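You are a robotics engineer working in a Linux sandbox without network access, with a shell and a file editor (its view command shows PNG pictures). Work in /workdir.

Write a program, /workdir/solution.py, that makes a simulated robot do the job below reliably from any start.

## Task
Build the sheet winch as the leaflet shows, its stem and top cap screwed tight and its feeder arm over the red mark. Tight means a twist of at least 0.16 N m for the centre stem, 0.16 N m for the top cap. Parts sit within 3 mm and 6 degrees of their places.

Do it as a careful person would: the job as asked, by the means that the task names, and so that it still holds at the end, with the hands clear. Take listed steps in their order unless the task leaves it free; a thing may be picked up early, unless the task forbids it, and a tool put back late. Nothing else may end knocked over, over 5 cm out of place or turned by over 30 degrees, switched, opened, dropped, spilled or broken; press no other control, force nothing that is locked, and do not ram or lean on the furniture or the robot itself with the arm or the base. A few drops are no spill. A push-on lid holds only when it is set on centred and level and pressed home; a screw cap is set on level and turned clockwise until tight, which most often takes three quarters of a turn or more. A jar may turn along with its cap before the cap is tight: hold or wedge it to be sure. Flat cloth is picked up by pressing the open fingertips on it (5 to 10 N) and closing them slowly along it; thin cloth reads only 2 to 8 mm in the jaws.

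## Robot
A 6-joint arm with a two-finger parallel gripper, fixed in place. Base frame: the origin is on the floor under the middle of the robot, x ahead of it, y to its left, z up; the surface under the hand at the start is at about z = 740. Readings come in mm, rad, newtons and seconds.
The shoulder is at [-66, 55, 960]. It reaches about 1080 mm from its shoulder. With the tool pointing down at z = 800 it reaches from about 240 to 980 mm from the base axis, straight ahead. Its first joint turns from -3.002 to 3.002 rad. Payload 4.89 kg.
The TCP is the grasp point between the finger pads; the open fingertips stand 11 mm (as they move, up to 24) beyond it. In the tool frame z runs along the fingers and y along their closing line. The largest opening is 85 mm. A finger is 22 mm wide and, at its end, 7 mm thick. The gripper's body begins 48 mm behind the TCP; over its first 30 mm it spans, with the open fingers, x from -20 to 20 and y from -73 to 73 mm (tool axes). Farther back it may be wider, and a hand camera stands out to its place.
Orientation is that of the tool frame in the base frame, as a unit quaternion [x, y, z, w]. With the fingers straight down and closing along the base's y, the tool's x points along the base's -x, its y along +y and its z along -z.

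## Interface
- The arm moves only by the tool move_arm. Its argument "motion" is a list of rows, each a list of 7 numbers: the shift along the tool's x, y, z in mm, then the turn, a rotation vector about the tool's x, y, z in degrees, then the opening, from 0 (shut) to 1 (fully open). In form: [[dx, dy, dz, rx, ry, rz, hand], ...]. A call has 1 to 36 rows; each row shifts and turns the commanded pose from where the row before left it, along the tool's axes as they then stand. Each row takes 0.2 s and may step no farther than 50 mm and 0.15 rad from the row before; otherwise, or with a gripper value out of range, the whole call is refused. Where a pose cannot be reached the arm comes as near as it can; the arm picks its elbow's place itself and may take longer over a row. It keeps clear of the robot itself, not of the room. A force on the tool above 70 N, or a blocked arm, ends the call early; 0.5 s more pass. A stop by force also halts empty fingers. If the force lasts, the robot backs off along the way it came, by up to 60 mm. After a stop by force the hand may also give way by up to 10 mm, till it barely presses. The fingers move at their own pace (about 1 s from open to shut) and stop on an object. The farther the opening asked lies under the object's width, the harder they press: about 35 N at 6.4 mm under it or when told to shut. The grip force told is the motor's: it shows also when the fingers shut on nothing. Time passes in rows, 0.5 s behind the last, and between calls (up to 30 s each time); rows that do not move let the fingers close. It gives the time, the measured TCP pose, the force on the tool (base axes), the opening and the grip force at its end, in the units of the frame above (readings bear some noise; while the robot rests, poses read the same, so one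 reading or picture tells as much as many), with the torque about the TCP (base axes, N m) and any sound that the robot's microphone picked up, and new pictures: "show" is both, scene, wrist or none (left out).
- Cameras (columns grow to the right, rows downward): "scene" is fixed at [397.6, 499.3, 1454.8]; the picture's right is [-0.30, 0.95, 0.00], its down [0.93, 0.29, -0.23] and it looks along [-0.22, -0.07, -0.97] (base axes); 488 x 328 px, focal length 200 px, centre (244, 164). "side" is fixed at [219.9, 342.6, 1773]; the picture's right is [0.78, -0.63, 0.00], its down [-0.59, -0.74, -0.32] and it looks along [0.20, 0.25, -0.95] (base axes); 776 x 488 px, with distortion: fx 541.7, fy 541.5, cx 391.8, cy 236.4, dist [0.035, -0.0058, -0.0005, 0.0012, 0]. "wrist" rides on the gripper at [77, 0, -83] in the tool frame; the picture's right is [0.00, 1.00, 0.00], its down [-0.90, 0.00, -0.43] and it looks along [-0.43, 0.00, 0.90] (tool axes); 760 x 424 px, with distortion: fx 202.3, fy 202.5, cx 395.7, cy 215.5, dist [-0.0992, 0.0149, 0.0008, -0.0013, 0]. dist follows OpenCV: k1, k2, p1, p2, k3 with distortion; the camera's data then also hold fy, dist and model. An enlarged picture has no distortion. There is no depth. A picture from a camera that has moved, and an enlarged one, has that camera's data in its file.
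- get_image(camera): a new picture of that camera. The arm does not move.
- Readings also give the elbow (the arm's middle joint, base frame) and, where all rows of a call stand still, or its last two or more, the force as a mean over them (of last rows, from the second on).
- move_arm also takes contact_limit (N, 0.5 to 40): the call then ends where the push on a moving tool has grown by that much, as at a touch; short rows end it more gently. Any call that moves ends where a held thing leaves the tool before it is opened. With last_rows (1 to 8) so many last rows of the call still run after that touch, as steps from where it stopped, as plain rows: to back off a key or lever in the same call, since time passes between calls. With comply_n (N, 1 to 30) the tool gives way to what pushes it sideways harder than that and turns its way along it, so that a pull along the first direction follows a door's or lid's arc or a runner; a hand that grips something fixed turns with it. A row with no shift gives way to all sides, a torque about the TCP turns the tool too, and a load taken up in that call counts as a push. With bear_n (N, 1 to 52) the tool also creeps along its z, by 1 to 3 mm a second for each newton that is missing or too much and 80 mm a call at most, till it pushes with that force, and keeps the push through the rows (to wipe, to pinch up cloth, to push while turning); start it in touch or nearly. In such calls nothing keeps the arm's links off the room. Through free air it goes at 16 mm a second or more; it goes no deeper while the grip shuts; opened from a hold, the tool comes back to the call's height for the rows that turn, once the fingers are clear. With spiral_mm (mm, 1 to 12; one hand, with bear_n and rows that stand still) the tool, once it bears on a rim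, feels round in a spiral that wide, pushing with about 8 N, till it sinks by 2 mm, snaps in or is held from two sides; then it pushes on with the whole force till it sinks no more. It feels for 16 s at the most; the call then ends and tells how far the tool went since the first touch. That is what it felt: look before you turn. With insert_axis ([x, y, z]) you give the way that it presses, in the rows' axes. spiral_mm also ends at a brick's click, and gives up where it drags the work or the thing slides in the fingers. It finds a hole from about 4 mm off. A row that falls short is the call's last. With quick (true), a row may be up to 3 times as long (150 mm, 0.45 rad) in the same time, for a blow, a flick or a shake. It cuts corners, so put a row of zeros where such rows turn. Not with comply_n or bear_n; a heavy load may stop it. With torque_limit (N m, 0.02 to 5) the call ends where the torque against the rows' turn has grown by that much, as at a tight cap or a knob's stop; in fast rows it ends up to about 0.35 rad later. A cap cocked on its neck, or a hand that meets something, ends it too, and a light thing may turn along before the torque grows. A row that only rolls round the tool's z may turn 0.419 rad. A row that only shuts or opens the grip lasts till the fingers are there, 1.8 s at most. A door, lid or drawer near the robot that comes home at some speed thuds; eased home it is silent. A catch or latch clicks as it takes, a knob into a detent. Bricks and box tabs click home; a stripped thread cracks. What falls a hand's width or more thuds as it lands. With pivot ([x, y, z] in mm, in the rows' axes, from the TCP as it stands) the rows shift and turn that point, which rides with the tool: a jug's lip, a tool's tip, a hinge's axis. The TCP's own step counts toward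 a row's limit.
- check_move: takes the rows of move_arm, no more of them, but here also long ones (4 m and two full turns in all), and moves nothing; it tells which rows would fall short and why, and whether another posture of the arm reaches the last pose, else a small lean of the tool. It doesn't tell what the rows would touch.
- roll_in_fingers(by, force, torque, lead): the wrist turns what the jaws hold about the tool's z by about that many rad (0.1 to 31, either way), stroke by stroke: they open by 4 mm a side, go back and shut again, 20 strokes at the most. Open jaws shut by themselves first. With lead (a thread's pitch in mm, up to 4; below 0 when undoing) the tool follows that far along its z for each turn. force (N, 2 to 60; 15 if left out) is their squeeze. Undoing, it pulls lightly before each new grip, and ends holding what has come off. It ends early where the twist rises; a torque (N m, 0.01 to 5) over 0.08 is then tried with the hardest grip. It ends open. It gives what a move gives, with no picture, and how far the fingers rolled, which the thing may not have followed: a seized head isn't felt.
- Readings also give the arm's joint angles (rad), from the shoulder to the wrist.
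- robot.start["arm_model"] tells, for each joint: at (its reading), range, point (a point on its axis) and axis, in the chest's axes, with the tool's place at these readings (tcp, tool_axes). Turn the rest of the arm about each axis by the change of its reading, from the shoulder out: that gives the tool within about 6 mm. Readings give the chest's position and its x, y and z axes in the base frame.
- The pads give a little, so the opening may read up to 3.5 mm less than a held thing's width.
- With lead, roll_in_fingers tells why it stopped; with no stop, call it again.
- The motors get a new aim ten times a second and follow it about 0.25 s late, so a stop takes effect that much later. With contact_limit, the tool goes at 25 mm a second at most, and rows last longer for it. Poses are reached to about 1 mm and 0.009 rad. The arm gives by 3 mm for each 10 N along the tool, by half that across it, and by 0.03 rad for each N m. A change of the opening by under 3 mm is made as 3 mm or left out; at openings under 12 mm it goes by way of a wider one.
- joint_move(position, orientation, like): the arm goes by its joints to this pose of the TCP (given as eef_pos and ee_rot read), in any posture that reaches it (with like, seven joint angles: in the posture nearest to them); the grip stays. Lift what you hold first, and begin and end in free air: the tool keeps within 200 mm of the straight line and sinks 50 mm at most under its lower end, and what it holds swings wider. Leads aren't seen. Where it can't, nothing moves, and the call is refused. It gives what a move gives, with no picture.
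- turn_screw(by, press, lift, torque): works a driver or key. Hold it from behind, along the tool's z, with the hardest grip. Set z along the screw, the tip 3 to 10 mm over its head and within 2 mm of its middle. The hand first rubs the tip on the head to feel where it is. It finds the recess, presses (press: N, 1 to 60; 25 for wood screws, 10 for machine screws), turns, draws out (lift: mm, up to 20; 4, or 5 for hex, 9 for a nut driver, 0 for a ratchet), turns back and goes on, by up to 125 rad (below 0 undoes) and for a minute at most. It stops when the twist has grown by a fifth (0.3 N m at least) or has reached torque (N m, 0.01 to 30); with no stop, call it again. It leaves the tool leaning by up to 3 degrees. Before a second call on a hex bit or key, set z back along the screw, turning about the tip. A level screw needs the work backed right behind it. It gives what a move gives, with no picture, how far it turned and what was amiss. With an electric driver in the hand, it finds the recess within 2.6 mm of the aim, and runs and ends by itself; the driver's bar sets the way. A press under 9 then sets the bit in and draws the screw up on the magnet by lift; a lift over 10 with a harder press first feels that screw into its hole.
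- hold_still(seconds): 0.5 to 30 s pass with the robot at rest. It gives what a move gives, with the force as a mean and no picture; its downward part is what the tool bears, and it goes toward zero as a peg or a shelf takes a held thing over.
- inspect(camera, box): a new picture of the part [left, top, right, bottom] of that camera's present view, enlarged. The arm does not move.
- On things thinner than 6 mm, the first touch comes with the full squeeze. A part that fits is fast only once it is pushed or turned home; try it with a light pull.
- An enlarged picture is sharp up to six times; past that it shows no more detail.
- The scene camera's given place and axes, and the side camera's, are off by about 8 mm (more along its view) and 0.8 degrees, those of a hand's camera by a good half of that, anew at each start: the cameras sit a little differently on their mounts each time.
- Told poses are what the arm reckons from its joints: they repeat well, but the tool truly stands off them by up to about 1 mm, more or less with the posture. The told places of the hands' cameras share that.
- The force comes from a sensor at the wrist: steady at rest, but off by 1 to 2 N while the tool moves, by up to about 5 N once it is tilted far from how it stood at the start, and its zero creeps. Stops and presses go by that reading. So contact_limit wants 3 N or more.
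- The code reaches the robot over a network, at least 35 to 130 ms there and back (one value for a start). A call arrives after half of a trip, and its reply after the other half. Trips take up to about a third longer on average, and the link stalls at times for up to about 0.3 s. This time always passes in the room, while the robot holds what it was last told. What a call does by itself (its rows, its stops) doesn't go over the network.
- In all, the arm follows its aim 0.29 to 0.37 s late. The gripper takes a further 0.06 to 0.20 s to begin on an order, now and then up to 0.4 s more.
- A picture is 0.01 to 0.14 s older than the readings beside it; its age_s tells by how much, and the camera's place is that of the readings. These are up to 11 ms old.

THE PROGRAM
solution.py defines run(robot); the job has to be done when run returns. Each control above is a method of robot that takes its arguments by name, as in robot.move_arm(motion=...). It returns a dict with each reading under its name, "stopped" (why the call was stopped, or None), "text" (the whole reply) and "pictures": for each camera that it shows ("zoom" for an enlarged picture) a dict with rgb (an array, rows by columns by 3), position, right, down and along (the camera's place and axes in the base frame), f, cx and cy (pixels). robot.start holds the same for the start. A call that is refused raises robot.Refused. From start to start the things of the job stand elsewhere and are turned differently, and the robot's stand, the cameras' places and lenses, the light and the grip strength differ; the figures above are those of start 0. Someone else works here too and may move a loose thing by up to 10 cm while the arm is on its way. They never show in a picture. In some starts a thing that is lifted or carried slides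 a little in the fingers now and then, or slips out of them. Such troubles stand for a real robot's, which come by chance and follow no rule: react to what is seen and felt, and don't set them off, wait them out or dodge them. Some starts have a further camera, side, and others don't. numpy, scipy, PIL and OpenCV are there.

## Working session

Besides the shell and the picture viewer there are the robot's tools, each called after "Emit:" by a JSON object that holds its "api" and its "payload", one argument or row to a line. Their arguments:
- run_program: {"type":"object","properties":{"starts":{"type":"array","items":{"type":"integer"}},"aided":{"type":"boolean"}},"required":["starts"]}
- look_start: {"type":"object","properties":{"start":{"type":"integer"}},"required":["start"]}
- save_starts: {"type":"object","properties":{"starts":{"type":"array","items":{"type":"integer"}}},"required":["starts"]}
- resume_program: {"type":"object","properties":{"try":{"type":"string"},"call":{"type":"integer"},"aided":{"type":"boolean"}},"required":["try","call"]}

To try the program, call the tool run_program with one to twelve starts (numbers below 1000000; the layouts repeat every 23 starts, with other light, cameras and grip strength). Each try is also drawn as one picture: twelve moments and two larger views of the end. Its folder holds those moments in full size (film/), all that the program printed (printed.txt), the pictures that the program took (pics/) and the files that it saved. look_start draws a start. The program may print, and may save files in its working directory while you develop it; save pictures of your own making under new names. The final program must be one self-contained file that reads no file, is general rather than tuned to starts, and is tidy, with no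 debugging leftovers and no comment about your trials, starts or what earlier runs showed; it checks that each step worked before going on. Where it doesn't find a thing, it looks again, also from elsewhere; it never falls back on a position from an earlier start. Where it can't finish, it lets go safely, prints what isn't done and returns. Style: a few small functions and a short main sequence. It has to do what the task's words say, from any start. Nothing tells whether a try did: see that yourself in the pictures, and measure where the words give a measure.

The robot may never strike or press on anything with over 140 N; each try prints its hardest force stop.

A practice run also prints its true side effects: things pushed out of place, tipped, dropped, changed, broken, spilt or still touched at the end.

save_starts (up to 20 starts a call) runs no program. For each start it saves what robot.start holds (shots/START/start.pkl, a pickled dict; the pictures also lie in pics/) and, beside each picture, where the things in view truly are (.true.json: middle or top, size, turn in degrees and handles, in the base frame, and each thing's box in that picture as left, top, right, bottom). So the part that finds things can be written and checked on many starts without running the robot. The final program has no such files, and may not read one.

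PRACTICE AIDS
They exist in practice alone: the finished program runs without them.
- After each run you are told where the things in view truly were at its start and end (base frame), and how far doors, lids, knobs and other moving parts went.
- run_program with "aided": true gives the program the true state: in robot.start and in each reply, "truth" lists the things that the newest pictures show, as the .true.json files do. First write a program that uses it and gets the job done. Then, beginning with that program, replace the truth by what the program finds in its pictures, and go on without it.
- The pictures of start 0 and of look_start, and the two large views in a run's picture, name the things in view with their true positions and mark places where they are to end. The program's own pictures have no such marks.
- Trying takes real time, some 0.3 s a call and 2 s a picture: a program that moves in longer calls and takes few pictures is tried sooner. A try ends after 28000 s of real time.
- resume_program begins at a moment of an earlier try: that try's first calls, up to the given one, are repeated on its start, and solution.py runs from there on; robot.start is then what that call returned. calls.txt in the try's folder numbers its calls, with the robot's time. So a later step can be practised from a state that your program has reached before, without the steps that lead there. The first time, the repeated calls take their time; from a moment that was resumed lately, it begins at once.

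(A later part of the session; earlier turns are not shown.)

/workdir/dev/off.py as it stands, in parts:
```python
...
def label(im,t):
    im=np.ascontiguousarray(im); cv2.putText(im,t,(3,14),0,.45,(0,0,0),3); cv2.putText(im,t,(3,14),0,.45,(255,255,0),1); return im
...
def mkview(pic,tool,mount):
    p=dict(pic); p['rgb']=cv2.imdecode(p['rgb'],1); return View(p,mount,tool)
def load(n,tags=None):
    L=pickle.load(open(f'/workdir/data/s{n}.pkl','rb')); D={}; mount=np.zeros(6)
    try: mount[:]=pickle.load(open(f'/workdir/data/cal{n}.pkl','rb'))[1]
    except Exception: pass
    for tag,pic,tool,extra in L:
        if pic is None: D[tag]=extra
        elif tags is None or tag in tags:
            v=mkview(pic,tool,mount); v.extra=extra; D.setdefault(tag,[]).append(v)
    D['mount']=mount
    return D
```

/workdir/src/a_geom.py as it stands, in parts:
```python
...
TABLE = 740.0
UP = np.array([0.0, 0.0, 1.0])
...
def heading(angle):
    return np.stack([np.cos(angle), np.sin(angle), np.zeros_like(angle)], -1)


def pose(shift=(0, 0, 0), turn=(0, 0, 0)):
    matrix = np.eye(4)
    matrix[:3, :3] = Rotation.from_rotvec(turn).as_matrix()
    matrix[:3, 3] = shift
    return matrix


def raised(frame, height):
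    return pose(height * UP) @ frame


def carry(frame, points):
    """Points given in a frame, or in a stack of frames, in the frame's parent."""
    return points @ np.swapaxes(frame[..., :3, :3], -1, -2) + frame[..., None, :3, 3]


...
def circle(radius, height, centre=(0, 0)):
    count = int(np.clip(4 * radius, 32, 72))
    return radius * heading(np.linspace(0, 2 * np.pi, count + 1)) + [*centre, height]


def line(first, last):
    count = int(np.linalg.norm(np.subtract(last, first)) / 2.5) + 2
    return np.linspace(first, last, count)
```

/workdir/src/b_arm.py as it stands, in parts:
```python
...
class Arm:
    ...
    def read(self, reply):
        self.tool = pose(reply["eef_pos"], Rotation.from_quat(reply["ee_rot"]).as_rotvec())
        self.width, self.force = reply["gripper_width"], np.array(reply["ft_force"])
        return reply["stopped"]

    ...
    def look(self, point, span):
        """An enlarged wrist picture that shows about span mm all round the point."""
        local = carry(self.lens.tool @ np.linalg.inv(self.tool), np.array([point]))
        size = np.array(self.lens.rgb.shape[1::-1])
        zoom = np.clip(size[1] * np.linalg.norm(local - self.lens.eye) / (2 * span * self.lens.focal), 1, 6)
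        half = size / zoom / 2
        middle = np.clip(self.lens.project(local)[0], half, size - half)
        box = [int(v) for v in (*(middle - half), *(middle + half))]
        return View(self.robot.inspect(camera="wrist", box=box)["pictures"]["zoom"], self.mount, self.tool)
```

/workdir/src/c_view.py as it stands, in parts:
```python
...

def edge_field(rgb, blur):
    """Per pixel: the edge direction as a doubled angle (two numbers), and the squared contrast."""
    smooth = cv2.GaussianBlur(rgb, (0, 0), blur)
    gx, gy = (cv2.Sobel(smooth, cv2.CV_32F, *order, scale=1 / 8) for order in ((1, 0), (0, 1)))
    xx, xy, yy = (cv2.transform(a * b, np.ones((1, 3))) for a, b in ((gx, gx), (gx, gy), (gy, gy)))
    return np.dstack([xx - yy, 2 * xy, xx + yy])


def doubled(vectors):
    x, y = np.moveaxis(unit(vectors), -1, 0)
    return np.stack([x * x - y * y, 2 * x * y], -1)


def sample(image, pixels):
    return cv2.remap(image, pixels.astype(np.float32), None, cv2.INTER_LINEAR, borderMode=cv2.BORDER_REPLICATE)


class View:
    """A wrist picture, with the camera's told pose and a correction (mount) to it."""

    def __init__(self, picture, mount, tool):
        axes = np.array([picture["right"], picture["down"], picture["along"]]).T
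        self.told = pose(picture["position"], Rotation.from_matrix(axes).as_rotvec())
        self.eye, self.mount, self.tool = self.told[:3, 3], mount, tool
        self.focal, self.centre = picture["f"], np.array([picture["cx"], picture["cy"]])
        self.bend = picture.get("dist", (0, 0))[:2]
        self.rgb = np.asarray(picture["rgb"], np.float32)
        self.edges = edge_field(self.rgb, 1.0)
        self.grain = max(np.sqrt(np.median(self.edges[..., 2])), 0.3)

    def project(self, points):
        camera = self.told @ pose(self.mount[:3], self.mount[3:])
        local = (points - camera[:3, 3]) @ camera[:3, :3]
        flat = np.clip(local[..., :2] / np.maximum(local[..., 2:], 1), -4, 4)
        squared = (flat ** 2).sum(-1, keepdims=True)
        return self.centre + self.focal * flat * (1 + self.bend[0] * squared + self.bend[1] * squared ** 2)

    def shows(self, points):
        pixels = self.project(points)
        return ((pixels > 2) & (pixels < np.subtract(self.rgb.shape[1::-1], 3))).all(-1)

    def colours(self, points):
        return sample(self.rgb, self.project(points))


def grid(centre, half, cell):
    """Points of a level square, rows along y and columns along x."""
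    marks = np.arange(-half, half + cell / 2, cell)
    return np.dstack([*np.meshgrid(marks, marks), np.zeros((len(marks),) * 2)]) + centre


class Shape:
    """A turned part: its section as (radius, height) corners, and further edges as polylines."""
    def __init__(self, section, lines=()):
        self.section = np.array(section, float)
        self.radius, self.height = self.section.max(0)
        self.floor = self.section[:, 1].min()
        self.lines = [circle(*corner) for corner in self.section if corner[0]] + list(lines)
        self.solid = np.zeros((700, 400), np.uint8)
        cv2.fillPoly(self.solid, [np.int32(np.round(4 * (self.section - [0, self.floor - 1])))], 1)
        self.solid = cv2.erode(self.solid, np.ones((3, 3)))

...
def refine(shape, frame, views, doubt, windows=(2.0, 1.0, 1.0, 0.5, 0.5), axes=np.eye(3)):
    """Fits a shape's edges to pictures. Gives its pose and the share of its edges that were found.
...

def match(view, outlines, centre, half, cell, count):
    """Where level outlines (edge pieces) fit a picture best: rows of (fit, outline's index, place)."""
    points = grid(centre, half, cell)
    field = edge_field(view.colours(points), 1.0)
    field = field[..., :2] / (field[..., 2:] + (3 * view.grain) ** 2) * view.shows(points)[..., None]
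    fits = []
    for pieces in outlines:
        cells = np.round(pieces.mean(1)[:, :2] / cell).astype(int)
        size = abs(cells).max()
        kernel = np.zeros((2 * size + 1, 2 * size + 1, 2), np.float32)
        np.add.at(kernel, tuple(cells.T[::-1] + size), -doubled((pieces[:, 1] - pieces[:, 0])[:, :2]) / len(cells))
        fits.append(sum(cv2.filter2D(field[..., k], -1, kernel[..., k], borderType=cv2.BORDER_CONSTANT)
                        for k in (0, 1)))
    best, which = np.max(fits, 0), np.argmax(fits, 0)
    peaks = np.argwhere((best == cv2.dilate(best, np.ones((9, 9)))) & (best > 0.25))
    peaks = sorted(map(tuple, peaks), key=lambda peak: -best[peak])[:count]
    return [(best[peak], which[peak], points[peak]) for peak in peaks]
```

```bash
cd /workdir && python3 - <<'E'
s=open('src/c_view.py').read()
s=s[:s.index('def match(')]
s=s.replace('''class View:
    """A wrist picture, with the camera's told pose and a correction (mount) to it."""

    def __init__(self, picture, mount, tool):
''','''class View:
    """A wrist picture, with the camera's told pose and a correction (mount) to it."""

    def __init__(self, picture, mount, tool, target=None):
''').replace("self.eye, self.mount, self.tool = self.told[:3, 3], mount, tool","self.eye, self.mount, self.tool, self.target = self.told[:3, 3], mount, tool, target")
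s=s.replace('''        self.edges = edge_field(self.rgb, 1.0)
''','''        self.smooth, self.edges = cv2.GaussianBlur(self.rgb, (0, 0), 1.0), edge_field(self.rgb)
''').replace("return sample(self.rgb, self.project(points))","return sample(self.smooth, self.project(points))")
s=s.replace("def edge_field(rgb, blur):","def edge_field(rgb):").replace("cv2.GaussianBlur(rgb, (0, 0), blur)","cv2.GaussianBlur(rgb, (0, 0), 1.0)")
s=s.replace('''        self.lines = [circle(*corner) for corner in self.section if corner[0]] + list(lines)
''','''        self.lines = [circle(*corner) for corner in self.section if corner[0]] + list(lines)
        rims = np.concatenate([line(a, b, 5) for a, b in zip(self.section, self.section[1:])])
        self.cloud = np.concatenate([circle(*rim) for rim in rims] + list(lines))
''')
s+='''def correlate(image, points, weights, cell):
    """The weighted mean of an image over a level pattern of points, for every place of the pattern."""
    cells = np.round(points[:, :2] / cell).astype(int)
    size = abs(cells).max()
    kernel = np.zeros((2 * size + 1, 2 * size + 1), np.float32)
    np.add.at(kernel, tuple(cells.T[::-1] + size), weights / len(cells))
    return cv2.filter2D(image, -1, kernel, borderType=cv2.BORDER_CONSTANT)


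def match(view, patterns, has_colour, half, cell):
    """Where level patterns of (edge pieces, coloured spots) fit a picture: shifts and pattern numbers."""
    level = patterns[0][1][:, 2].mean()
    points = grid(view.eye + (view.target - view.eye) * (level - view.eye[2]) / (view.target - view.eye)[2], half, cell)
    rgb, shown = view.colours(points), view.shows(points)
    coloured = (has_colour(rgb) & shown).astype(np.float32)
    if coloured.sum() * cell ** 2 < 30:
        return []
    left, top, width, height = cv2.boundingRect(cv2.dilate(coloured.astype(np.uint8), np.ones((15, 15))))
    crop = np.s_[top:top + height, left:left + width]
    field = edge_field(rgb[crop])
    field = field[..., :2] / (field[..., 2:] + (3 * view.grain) ** 2) * shown[crop][..., None]
    fits = []
    for pieces, spots in patterns:
        across = -doubled((pieces[:, 1] - pieces[:, 0])[:, :2])
        edges = sum(correlate(field[..., k], pieces.mean(1), across[:, k], cell) for k in (0, 1))
        fits.append(edges * correlate(coloured[crop], spots, 1.0, cell) ** 2)
    best, which = np.max(fits, 0), np.argmax(fits, 0)
    peaks = np.argwhere((best == cv2.dilate(best, np.ones((11, 11)))) & (best > 0.2))
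    peaks = sorted(map(tuple, peaks), key=lambda peak: -best[peak])[:6]
    return [(points[crop][peak] * [1, 1, 0], which[peak]) for peak in peaks]


'''
open('src/c_view.py','w').write(s)
s=open('src/a_geom.py').read()
s=s.replace('''def line(first, last):
    count = int(np.linalg.norm(np.subtract(last, first)) / 2.5) + 2''','''def line(first, last, spacing=2.5):
    count = int(np.linalg.norm(np.subtract(last, first)) / spacing) + 2''')
open('src/a_geom.py','w').write(s)
s=open('src/b_arm.py').read()
s=s.replace('''        return View(self.robot.inspect(camera="wrist", box=box)["pictures"]["zoom"], self.mount, self.tool)''','''        return View(self.robot.inspect(camera="wrist", box=box)["pictures"]["zoom"], self.mount, self.tool, point)''')
open('src/b_arm.py','w').write(s)
E
cat > src/d_parts.py <<'E'
# ---------------------------------------------------------------- the parts

# Against the white base plate: log(red / green), log(blue / green), their leeway, and log brightness.
COLOURS = {
    "steel": (-0.02, 0.05, 0.11, -1.0, 1.0),
    "grey": (-0.02, 0.05, 0.11, -2.5, 1.0),
    "black": (-0.02, 0.06, 0.11, -2.5, -0.8),
    "white": (-0.02, 0.03, 0.11, -0.35, 1.0),
    "brass": (0.25, -0.8, 0.25, -1.6, 1.0),
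    "wood": (0.33, -0.38, 0.2, -1.8, 0.3),
    "red": (0.8, 0.0, 0.35, -1.6, 1.0),
    "blue": (-0.45, 0.55, 0.22, -1.5, 0.5),
}


def is_colour(name, white, rgb):
    redness, blueness, leeway, darkest, brightest = COLOURS[name]
    red, green, blue = np.moveaxis(np.log((rgb + 1) / white), -1, 0)
    return (np.hypot(red - green - redness, blue - green - blueness) < leeway) & (darkest < green) & (green < brightest)


class Kind(Shape):
    """A kind of part. The fingertips take it at height grip, where it is width wide.

    rests lists how it may lie on the table, the usual way first: its tilt in degrees and
    how high it stands off the table. face is the radius at which its top shows its colour.
    """

    def __init__(self, name, section, colour, face, width, grip, rests=((0, 0), (90, 0)), lines=(), arm=()):
        super().__init__(section, [*lines, *arm])
        self.name, self.colour, self.width, self.grip, self.keyed = name, colour, width, grip, bool(arm)
        self.face = circle(face, self.height)
        if arm:
            self.face = np.concatenate([self.face[::2], (arm[0] + arm[1]) / 2])
        self.rests = []
        for tilt, lift in rests:
            turn = pose(turn=[0, np.radians(tilt), 0]) @ pose(-self.height / 2 * UP)
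            self.rests.append(raised(turn, TABLE + lift - carry(turn, self.cloud)[:, 2].min()))

    def middle(self, frame):
        return frame[:3, 3] + self.height / 2 * frame[:3, 2]

    def spots(self, frame):
        """Points that show the part's colour from above."""
        return carry(frame, self.face if frame[2, 2] > 0.7 else line(2 * UP, (self.height - 2) * UP))

    def pattern(self, frame):
        """The edges near the part's coloured spots as they look from above, and those spots."""
        pieces, spots = carry(frame, self.edges(frame, 5000 * UP)), self.spots(frame)
        near = 3.5 if frame[2, 2] > 0.99 else 15
        return pieces[abs(pieces[:, 0, 2] - spots[:, 2].mean()) < near], spots


def ring(hole, mouth, outside, height):
    corners = [(hole, 0), (outside, 0), (outside, height), (mouth, height)]
    return corners + [(hole, height - (mouth - hole))] * (mouth > hole)


DISC = Shape([(0, -15), (54.9, -15), (54.9, 0), (7.8, 0), (7.8, 12.7), (0, 12.7)],
             [circle(6.73, 0, (side, 0)) for side in (-29.54, 29.54)])
PIN = Kind("gear pin", [(0, 0), (4.85, 0), (6.05, 1.1), (6.05, 27.9), (4.85, 29), (0, 29)], "steel", 3, 12, 14)
GEAR = Kind("gear", ring(6.55, 7.3, 12.25, 14), "brass", 9.8, 28.5, 2.5)
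STEM = Kind("centre stem", [(9.2, 0), (13.2, 0), (13.2, 20), (23.9, 20), (23.9, 25.8), (13.2, 25.8), (13.2, 118.8),
                            (11.5, 118.8), (11.5, 126), (9.2, 126)], "brass", 10.4, 26.4, 52, [(96.2, 0), (0, 0)])
SHAFT = Kind("main shaft", [(0, 0), (8.5, 0), (8.5, 115.3), (11.4, 115.3), (11.4, 126.3), (10.65, 127), (0, 127)],
             "grey", 5, 22.8, 116, [(0, 4), (88.6, 0)])
WASHER = Kind("drum washer", ring(14.15, 15, 23.5, 4), "white", 19, 47, 0, [(0, 14), (0, 0)])
BEARING = Kind("bearing", ring(14.85, 14.85, 18.85, 20), "black", 16.8, 37.7, 5)
SPACER = Kind("red spacer", ring(14.1, 14.9, 18.2, 12), "red", 16.5, 36.4, 2)
DRUM = Kind("drum", [(40, 0), (52.1, 0), (52.1, 19), (28.1, 47), (28.1, 87), (20.1, 87), (20.1, 109.2), (19.05, 110),
                     (14.5, 110), (14.5, 70)], "steel", 16.8, 40, 90, [(0, 0), (109.5, 0)])
LOWER_JAW = Kind("lower jaw", [(20.65, 0), (35.05, 0), (35.05, 6.1), (21.7, 9), (20.65, 8)], "black", 28, 70, 1)
STRIPPER = Kind("stripper ring", ring(20.6, 21.4, 25.6, 6), "brass", 23.5, 51.6, 1)
UPPER_JAW = Kind("upper jaw", [(20.7, 0), (35.1, 3), (35.1, 9), (34.15, 10), (21.6, 10), (20.7, 9)], "blue", 28, 70, 2)
FEEDER = Kind("feeder arm", ring(14.1, 14.95, 23.65, 7.5), "steel", 19, 47.3, 0, [(-19, 0), (0, 24)],
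              arm=[line((24, side, 7.5), (43, side, 7.5), 0.6) for side in (6.65, -6.65)]
              + [line((43, -6.65, 7.5), (43, 6.65, 7.5), 0.6)])
CAP = Kind("top cap", ring(12.65, 13.45, 22.1, 19), "steel", 17.5, 44, 4, lines=[circle(14.95, 19), circle(20.15, 19)])

# The leaflet's steps: each part's seat, along the line of the pin holes and above the base's disc.
STEPS = [(PIN, 29.54, -10), (PIN, -29.54, -10), (GEAR, 29.54, 0), (GEAR, -29.54, 0), (STEM, 0, 0), (SHAFT, 0, 13),
         (WASHER, 0, 26), (BEARING, 0, 30), (SPACER, 0, 50), (BEARING, 0, 62), (DRUM, 0, 1), (LOWER_JAW, 0, 88),
         (STRIPPER, 0, 97), (UPPER_JAW, 0, 103), (FEEDER, 0, 113), (CAP, 0, 120.5)]


E
cat > src/e_bench.py <<'E'
# ---------------------------------------------------------------- what is on the bench

class Bench:
    """What is known of the bench: the base, the fixed things, the loose parts and the fitted ones."""

    def __init__(self, base, white):
        self.base, self.white = base, white
        self.loose, self.fitted = [], []
        self.leaflet, self.fixed = None, np.zeros((0, 3))

    def map_fixed_things(self, views):
        """Finds the wooden blocks and the leaning leaflet, and lays points over them and the base."""
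        points = carry(self.base, grid(-10 * UP, 660, 3))
        shown = np.array([view.shows(points) for view in views])
        wood, paper = (np.array([is_colour(name, self.white, view.colours(points)) for view in views]) & shown
                       for name in ("wood", "white"))
        blocks = cv2.morphologyEx(np.uint8(wood.sum(0) > 0.6 * shown.sum(0)), cv2.MORPH_OPEN, np.ones((4, 4)))
        clouds = [points[blocks > 0] + lift * UP for lift in (-6, 2, 10)]
        clouds += [carry(self.base, np.concatenate([grid(-15 * UP, 80, 4).reshape(-1, 3), DISC.cloud]))]
        _, labels, sizes, _ = cv2.connectedComponentsWithStats(
            cv2.morphologyEx(np.uint8(paper.any(0)), cv2.MORPH_CLOSE, np.ones((3, 3))))
        if len(sizes) > 1 and sizes[1:, 4].max() > 3500:
            self.leaflet = leaning_sheet(points[labels == 1 + sizes[1:, 4].argmax()], self.base)
            sheet = grid(np.zeros(3), 210, 8).reshape(-1, 3) + [0, 210, 0]
            clouds.append(carry(self.leaflet, sheet[sheet[:, 1] < 290]))
        self.fixed = np.concatenate(clouds)

    def behind_leaflet(self, point, eye):
        if self.leaflet is None:
            return False
        point, eye = carry(np.linalg.inv(self.leaflet), np.array([point, eye]))
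        crossing = eye + (point - eye) * eye[2] / (eye[2] - point[2])
        return point[2] < 5 and abs(crossing[0]) < 215 and crossing[1] > 0

    def score(self, kind, frame, view, windows=(2.0, 1.0, 1.0, 0.5)):
        """Fits a part near a pose. Gives how well edges and colour agree, and the fitted pose."""
        swing = 0.08 * (frame[2, 2] < 0.999)
        frame, share = refine(kind, frame, [view], [2, 2, 2, swing, swing, 2 * swing], windows)
        spots = kind.spots(frame)
        colour = is_colour(kind.colour, self.white, view.colours(spots[None]))[0] & view.shows(spots)
        return share * colour.mean() ** 2, frame

    def sightings(self, kind, views, rests):
        """Every likely pose of a kind of part in the pictures, as (score, kind, pose)."""
        found = []
        for rest in rests:
            turns = [pose(turn=angle * UP) @ rest
                     for angle in np.radians(range(0, 360, 6 if kind.keyed or rest[2, 2] < 0.999 else 360))]
            patterns = [kind.pattern(turn) for turn in turns]
            for view in views:
                for shift, which in match(view, patterns, lambda rgb: is_colour(kind.colour, self.white, rgb),
                                          330, 2 if len(turns) > 1 and kind.radius > 10 else 1.25):
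                    frame = pose(shift) @ turns[which]
                    if not self.behind_leaflet(kind.middle(frame), view.eye):
                        score, frame = self.score(kind, frame, view, (4, 3, 2, 1, 1, 0.5)[2 * (len(turns) == 1):])
                        found.append((score, kind, frame))
        return found

    def search(self, kinds, views, every_way=False):
        """Adds the best sightings of these kinds, where nothing else is known to be, to the loose parts."""
        found = [sighting for kind in set(kinds)
                 for sighting in self.sightings(kind, views, kind.rests if every_way else kind.rests[:1])]
        wanted = list(kinds)
        for score, kind, frame in sorted(found, key=lambda sighting: -sighting[0] - 0.3 * sighting[1].keyed):
            free = all(np.hypot(*(kind.middle(frame) - other.middle(place))[:2]) > max(kind.radius, other.radius)
                       for other, place in self.loose + self.fitted)
            if score > 0.3 and free and kind in wanted:
                wanted.remove(kind)
                self.loose.append((kind, frame))
        return wanted


def leaning_sheet(points, base):
    """The leaflet's pose, from its outline on the table: origin in the middle of its lower edge, y up the sheet."""
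    def front(angle):
        depth = points @ heading(angle)
        return points[depth < np.percentile(depth, 1) + 10]

    away = np.arctan2(*(points.mean(0) - base[:3, 3])[1::-1])
    angle = max(away + np.radians(np.arange(-50, 50, 0.5)), key=lambda each: len(front(each)))
    turn = pose(turn=(angle - np.pi / 2) * UP)
    edge = carry(np.linalg.inv(turn), front(angle))
    middle = [np.percentile(edge[:, 0], [1, 99]).mean(), np.percentile(edge[:, 1], 10), TABLE]
    return turn @ pose(middle, [np.radians(72), 0, 0])


E
python3 - <<'E'
s=open('/workdir/dev/off.py').read()
s=s.replace("v=mkview(pic,tool,mount); v.extra=extra;","v=mkview(pic,tool,mount); v.extra=extra; v.target=carry(D['frame'],np.array([[*extra,-15.]]))[0] if tag=='survey' else np.array(extra['centre'],float) if tag=='part' else D['frame'][:3,3] if 'frame' in D else None;")
s+='''
NAME={'gear pin':PIN,'winch gear':GEAR,'centre stem':STEM,'main shaft':SHAFT,'drum washer':WASHER,'roller bearing':BEARING,'bearing spacer':SPACER,'ribbed drum':DRUM,'lower jaw':LOWER_JAW,'stripper ring':STRIPPER,'upper jaw':UPPER_JAW,'feeder arm':FEEDER,'top cap':CAP}
def tmid(kind,F): return carry(F,np.array([[10.3,0,-7]]))[0] if kind is FEEDER else kind.middle(F)
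def bench_of(n):
    D=load(n,['survey','cal']); B=pickle.load(open(f'/workdir/data/cal{n}.pkl','rb'))[0]
    white=np.median(np.concatenate([v.colours(carry(B,circle(70,-15))[None])[0] for v in D['cal'][:3]]),0)
    return Bench(B,white),D
'''
open('/workdir/dev/off.py','w').write(s)
E
cat > dev/t11.py <<'E'
exec(open('dev/off.py').read())
ims=[]
for n in map(int,sys.argv[2:]):
    b,D=bench_of(n); V=D['survey']; t=time.time(); b.map_fixed_things(V); t1=time.time()
    allf=[]; so=b.sightings
    def rec(*a): r=so(*a); allf.extend(r); return r
    b.sightings=rec
    miss=b.search([s[0] for s in STEPS],V)
    def err(k,F): return min(np.linalg.norm(tmid(k,F)-t['centre']) for t in D['truth'] if NAME[t['name']] is k)
    print(n,'missing',[k.name for k in miss],'time',round(t1-t,1),round(time.time()-t1,1),'maxerr',max((round(err(k,F),1),k.name) for k,F in b.loose))
    good={}
    for s,k,F in allf:
        if err(k,F)<6:
            key=(k.name,min(range(16),key=lambda i:np.linalg.norm(tmid(k,F)-D['truth'][i]['centre']))); good[key]=max(good.get(key,0),s)
    print('   weakest',[(k[0],round(float(s),2)) for k,s in sorted(good.items(),key=lambda x:x[1])[:3]])
    print('   false',[(k.name,round(float(s),2),carry(np.linalg.inv(b.base),k.middle(F)[None])[0,:2].round().tolist()) for s,k,F in sorted(allf,key=lambda x:-x[0]) if err(k,F)>=6 and s>.3][:5])
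    G=carry(b.base,grid(np.array([0,0,-22]),660,1.5)); acc=np.zeros(G.shape); w=np.zeros(G.shape[:2])
    for v in V: m=v.shows(G); acc+=v.colours(G)*m[...,None]; w+=m
    im=(acc/np.maximum(w,1)[...,None]).astype(np.uint8)
    def dots(P,c):
        q=np.int32(carry(np.linalg.inv(b.base),P)[:,:2]/1.5+440); q=q[((q>=0)&(q<881)).all(1)]; im[q[:,1],q[:,0]]=c
    dots(b.fixed,(255,0,255))
    for k,F in b.loose: dots(carry(F,k.cloud)[::3],(0,255,0))
    ims.append(label(im[::-1][100:700],str(n)))
sheet(ims,2,sys.argv[1])
E
(python3 dev/t11.py /tmp/m2.png 6 7 8 9 10 11 > /tmp/o2.txt 2>&1 &); python3 dev/t11.py /tmp/m1.png 0 1 2 3 4 5; sleep 8; cat /tmp/o2.txt
```

```text
0 missing [] time 0.8 29.7 maxerr (np.float64(6.3), 'feeder arm')
   weakest [('top cap', 0.7), ('drum', 0.74), ('gear pin', 0.75)]
   false [('gear pin', 0.47, [61.0, 63.0]), ('gear pin', 0.47, [-63.0, -64.0]), ('gear pin', 0.45, [-63.0, -62.0]), ('gear', 0.45, [-30.0, -0.0]), ('gear', 0.43, [30.0, -0.0])]
1 missing ['centre stem', 'drum'] time 0.8 23.5 maxerr (np.float64(197.5), 'gear pin')
   weakest [('gear pin', 0.4), ('main shaft', 0.6), ('top cap', 0.64)]
   false [('gear pin', 0.5, [63.0, -63.0]), ('top cap', 0.48, [-211.0, -95.0]), ('gear pin', 0.45, [-61.0, -62.0]), ('drum washer', 0.45, [57.0, -127.0]), ('gear', 0.44, [-30.0, 0.0])]
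2 missing ['drum'] time 0.8 24.8 maxerr (np.float64(3.2), 'centre stem')
   weakest [('drum', 0.16), ('stripper ring', 0.39), ('centre stem', 0.42)]
   false [('drum washer', 0.55, [407.0, 16.0]), ('drum washer', 0.49, [407.0, 16.0]), ('gear pin', 0.48, [62.0, -62.0]), ('gear', 0.43, [-335.0, -130.0]), ('drum washer', 0.42, [235.0, -164.0])]
3 missing [] time 0.8 26.1 maxerr (np.float64(3.3), 'feeder arm')
   weakest [('main shaft', 0.51), ('gear pin', 0.52), ('gear', 0.64)]
   false [('drum washer', 0.74, [-66.0, -44.0]), ('drum washer', 0.74, [-66.0, -45.0]), ('gear pin', 0.5, [62.0, -62.0]), ('gear pin', 0.45, [-62.0, -40.0]), ('gear', 0.44, [-30.0, 0.0])]
4 missing [] time 0.8 27.6 maxerr (np.float64(2.9), 'top cap')
   weakest [('gear pin', 0.6), ('bearing', 0.65), ('drum', 0.69)]
   false [('drum washer', 0.68, [171.0, -63.0]), ('drum washer', 0.68, [171.0, -63.0]), ('gear pin', 0.46, [-62.0, -62.0]), ('gear pin', 0.45, [63.0, -62.0]), ('gear', 0.45, [-30.0, 0.0])]
5 missing ['drum'] time 0.6 26.5 maxerr (np.float64(9.5), 'centre stem')
   weakest [('main shaft', 0.41), ('gear pin', 0.56), ('upper jaw', 0.58)]
   false [('gear pin', 0.4, [351.0, 98.0]), ('gear', 0.4, [-30.0, -0.0]), ('gear', 0.4, [-30.0, -0.0]), ('centre stem', 0.39, [-462.0, 42.0]), ('gear pin', 0.39, [-62.0, -62.0])]
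6 missing [] time 0.8 26.5 maxerr (np.float64(200.6), 'gear pin')
   weakest [('gear pin', 0.55), ('top cap', 0.66), ('feeder arm', 0.66)]
   false [('drum washer', 0.63, [95.0, -137.0]), ('gear pin', 0.57, [63.0, -62.0]), ('gear pin', 0.46, [62.0, -62.0]), ('centre stem', 0.44, [-463.0, -29.0]), ('gear pin', 0.44, [-62.0, -61.0])]
7 missing [] time 0.8 26.5 maxerr (np.float64(2.5), 'stripper ring')
   weakest [('stripper ring', 0.36), ('main shaft', 0.54), ('drum', 0.61)]
   false [('drum washer', 0.43, [167.0, -144.0]), ('gear pin', 0.43, [62.0, -62.0]), ('bearing', 0.41, [345.0, 240.0]), ('gear pin', 0.39, [402.0, 166.0]), ('gear pin', 0.39, [-63.0, -62.0])]
8 missing [] time 0.9 26.8 maxerr (np.float64(3.0), 'feeder arm')
   weakest [('gear pin', 0.53), ('gear pin', 0.58), ('main shaft', 0.62)]
   false [('gear pin', 0.47, [-62.0, -62.0]), ('gear pin', 0.46, [62.0, -63.0]), ('gear pin', 0.43, [62.0, -62.0]), ('gear pin', 0.42, [-62.0, -62.0]), ('gear pin', 0.42, [-61.0, 61.0])]
9 missing ['stripper ring'] time 0.7 22.5 maxerr (np.float64(3.5), 'feeder arm')
   weakest [('stripper ring', 0.26), ('top cap', 0.59), ('main shaft', 0.62)]
   false [('drum washer', 0.73, [65.0, 46.0]), ('drum washer', 0.73, [65.0, 46.0]), ('drum washer', 0.62, [129.0, -132.0]), ('gear pin', 0.48, [62.0, -62.0]), ('gear pin', 0.42, [-62.0, -62.0])]
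10 missing [] time 0.8 26.0 maxerr (np.float64(1.8), 'top cap')
   weakest [('feeder arm', 0.46), ('main shaft', 0.65), ('upper jaw', 0.66)]
   false [('drum washer', 0.52, [233.0, -86.0]), ('gear pin', 0.47, [-63.0, -62.0]), ('gear pin', 0.46, [62.0, -62.0]), ('drum washer', 0.44, [233.0, -85.0]), ('gear pin', 0.42, [62.0, -63.0])]
11 missing ['drum'] time 0.8 24.6 maxerr (np.float64(4.7), 'centre stem')
   weakest [('centre stem', 0.4), ('top cap', 0.63), ('main shaft', 0.64)]
   false [('drum washer', 0.58, [169.0, -140.0]), ('gear pin', 0.5, [62.0, -63.0]), ('gear pin', 0.46, [-62.0, -62.0]), ('gear pin', 0.44, [353.0, 113.0]), ('gear pin', 0.43, [-62.0, -62.0])]
```

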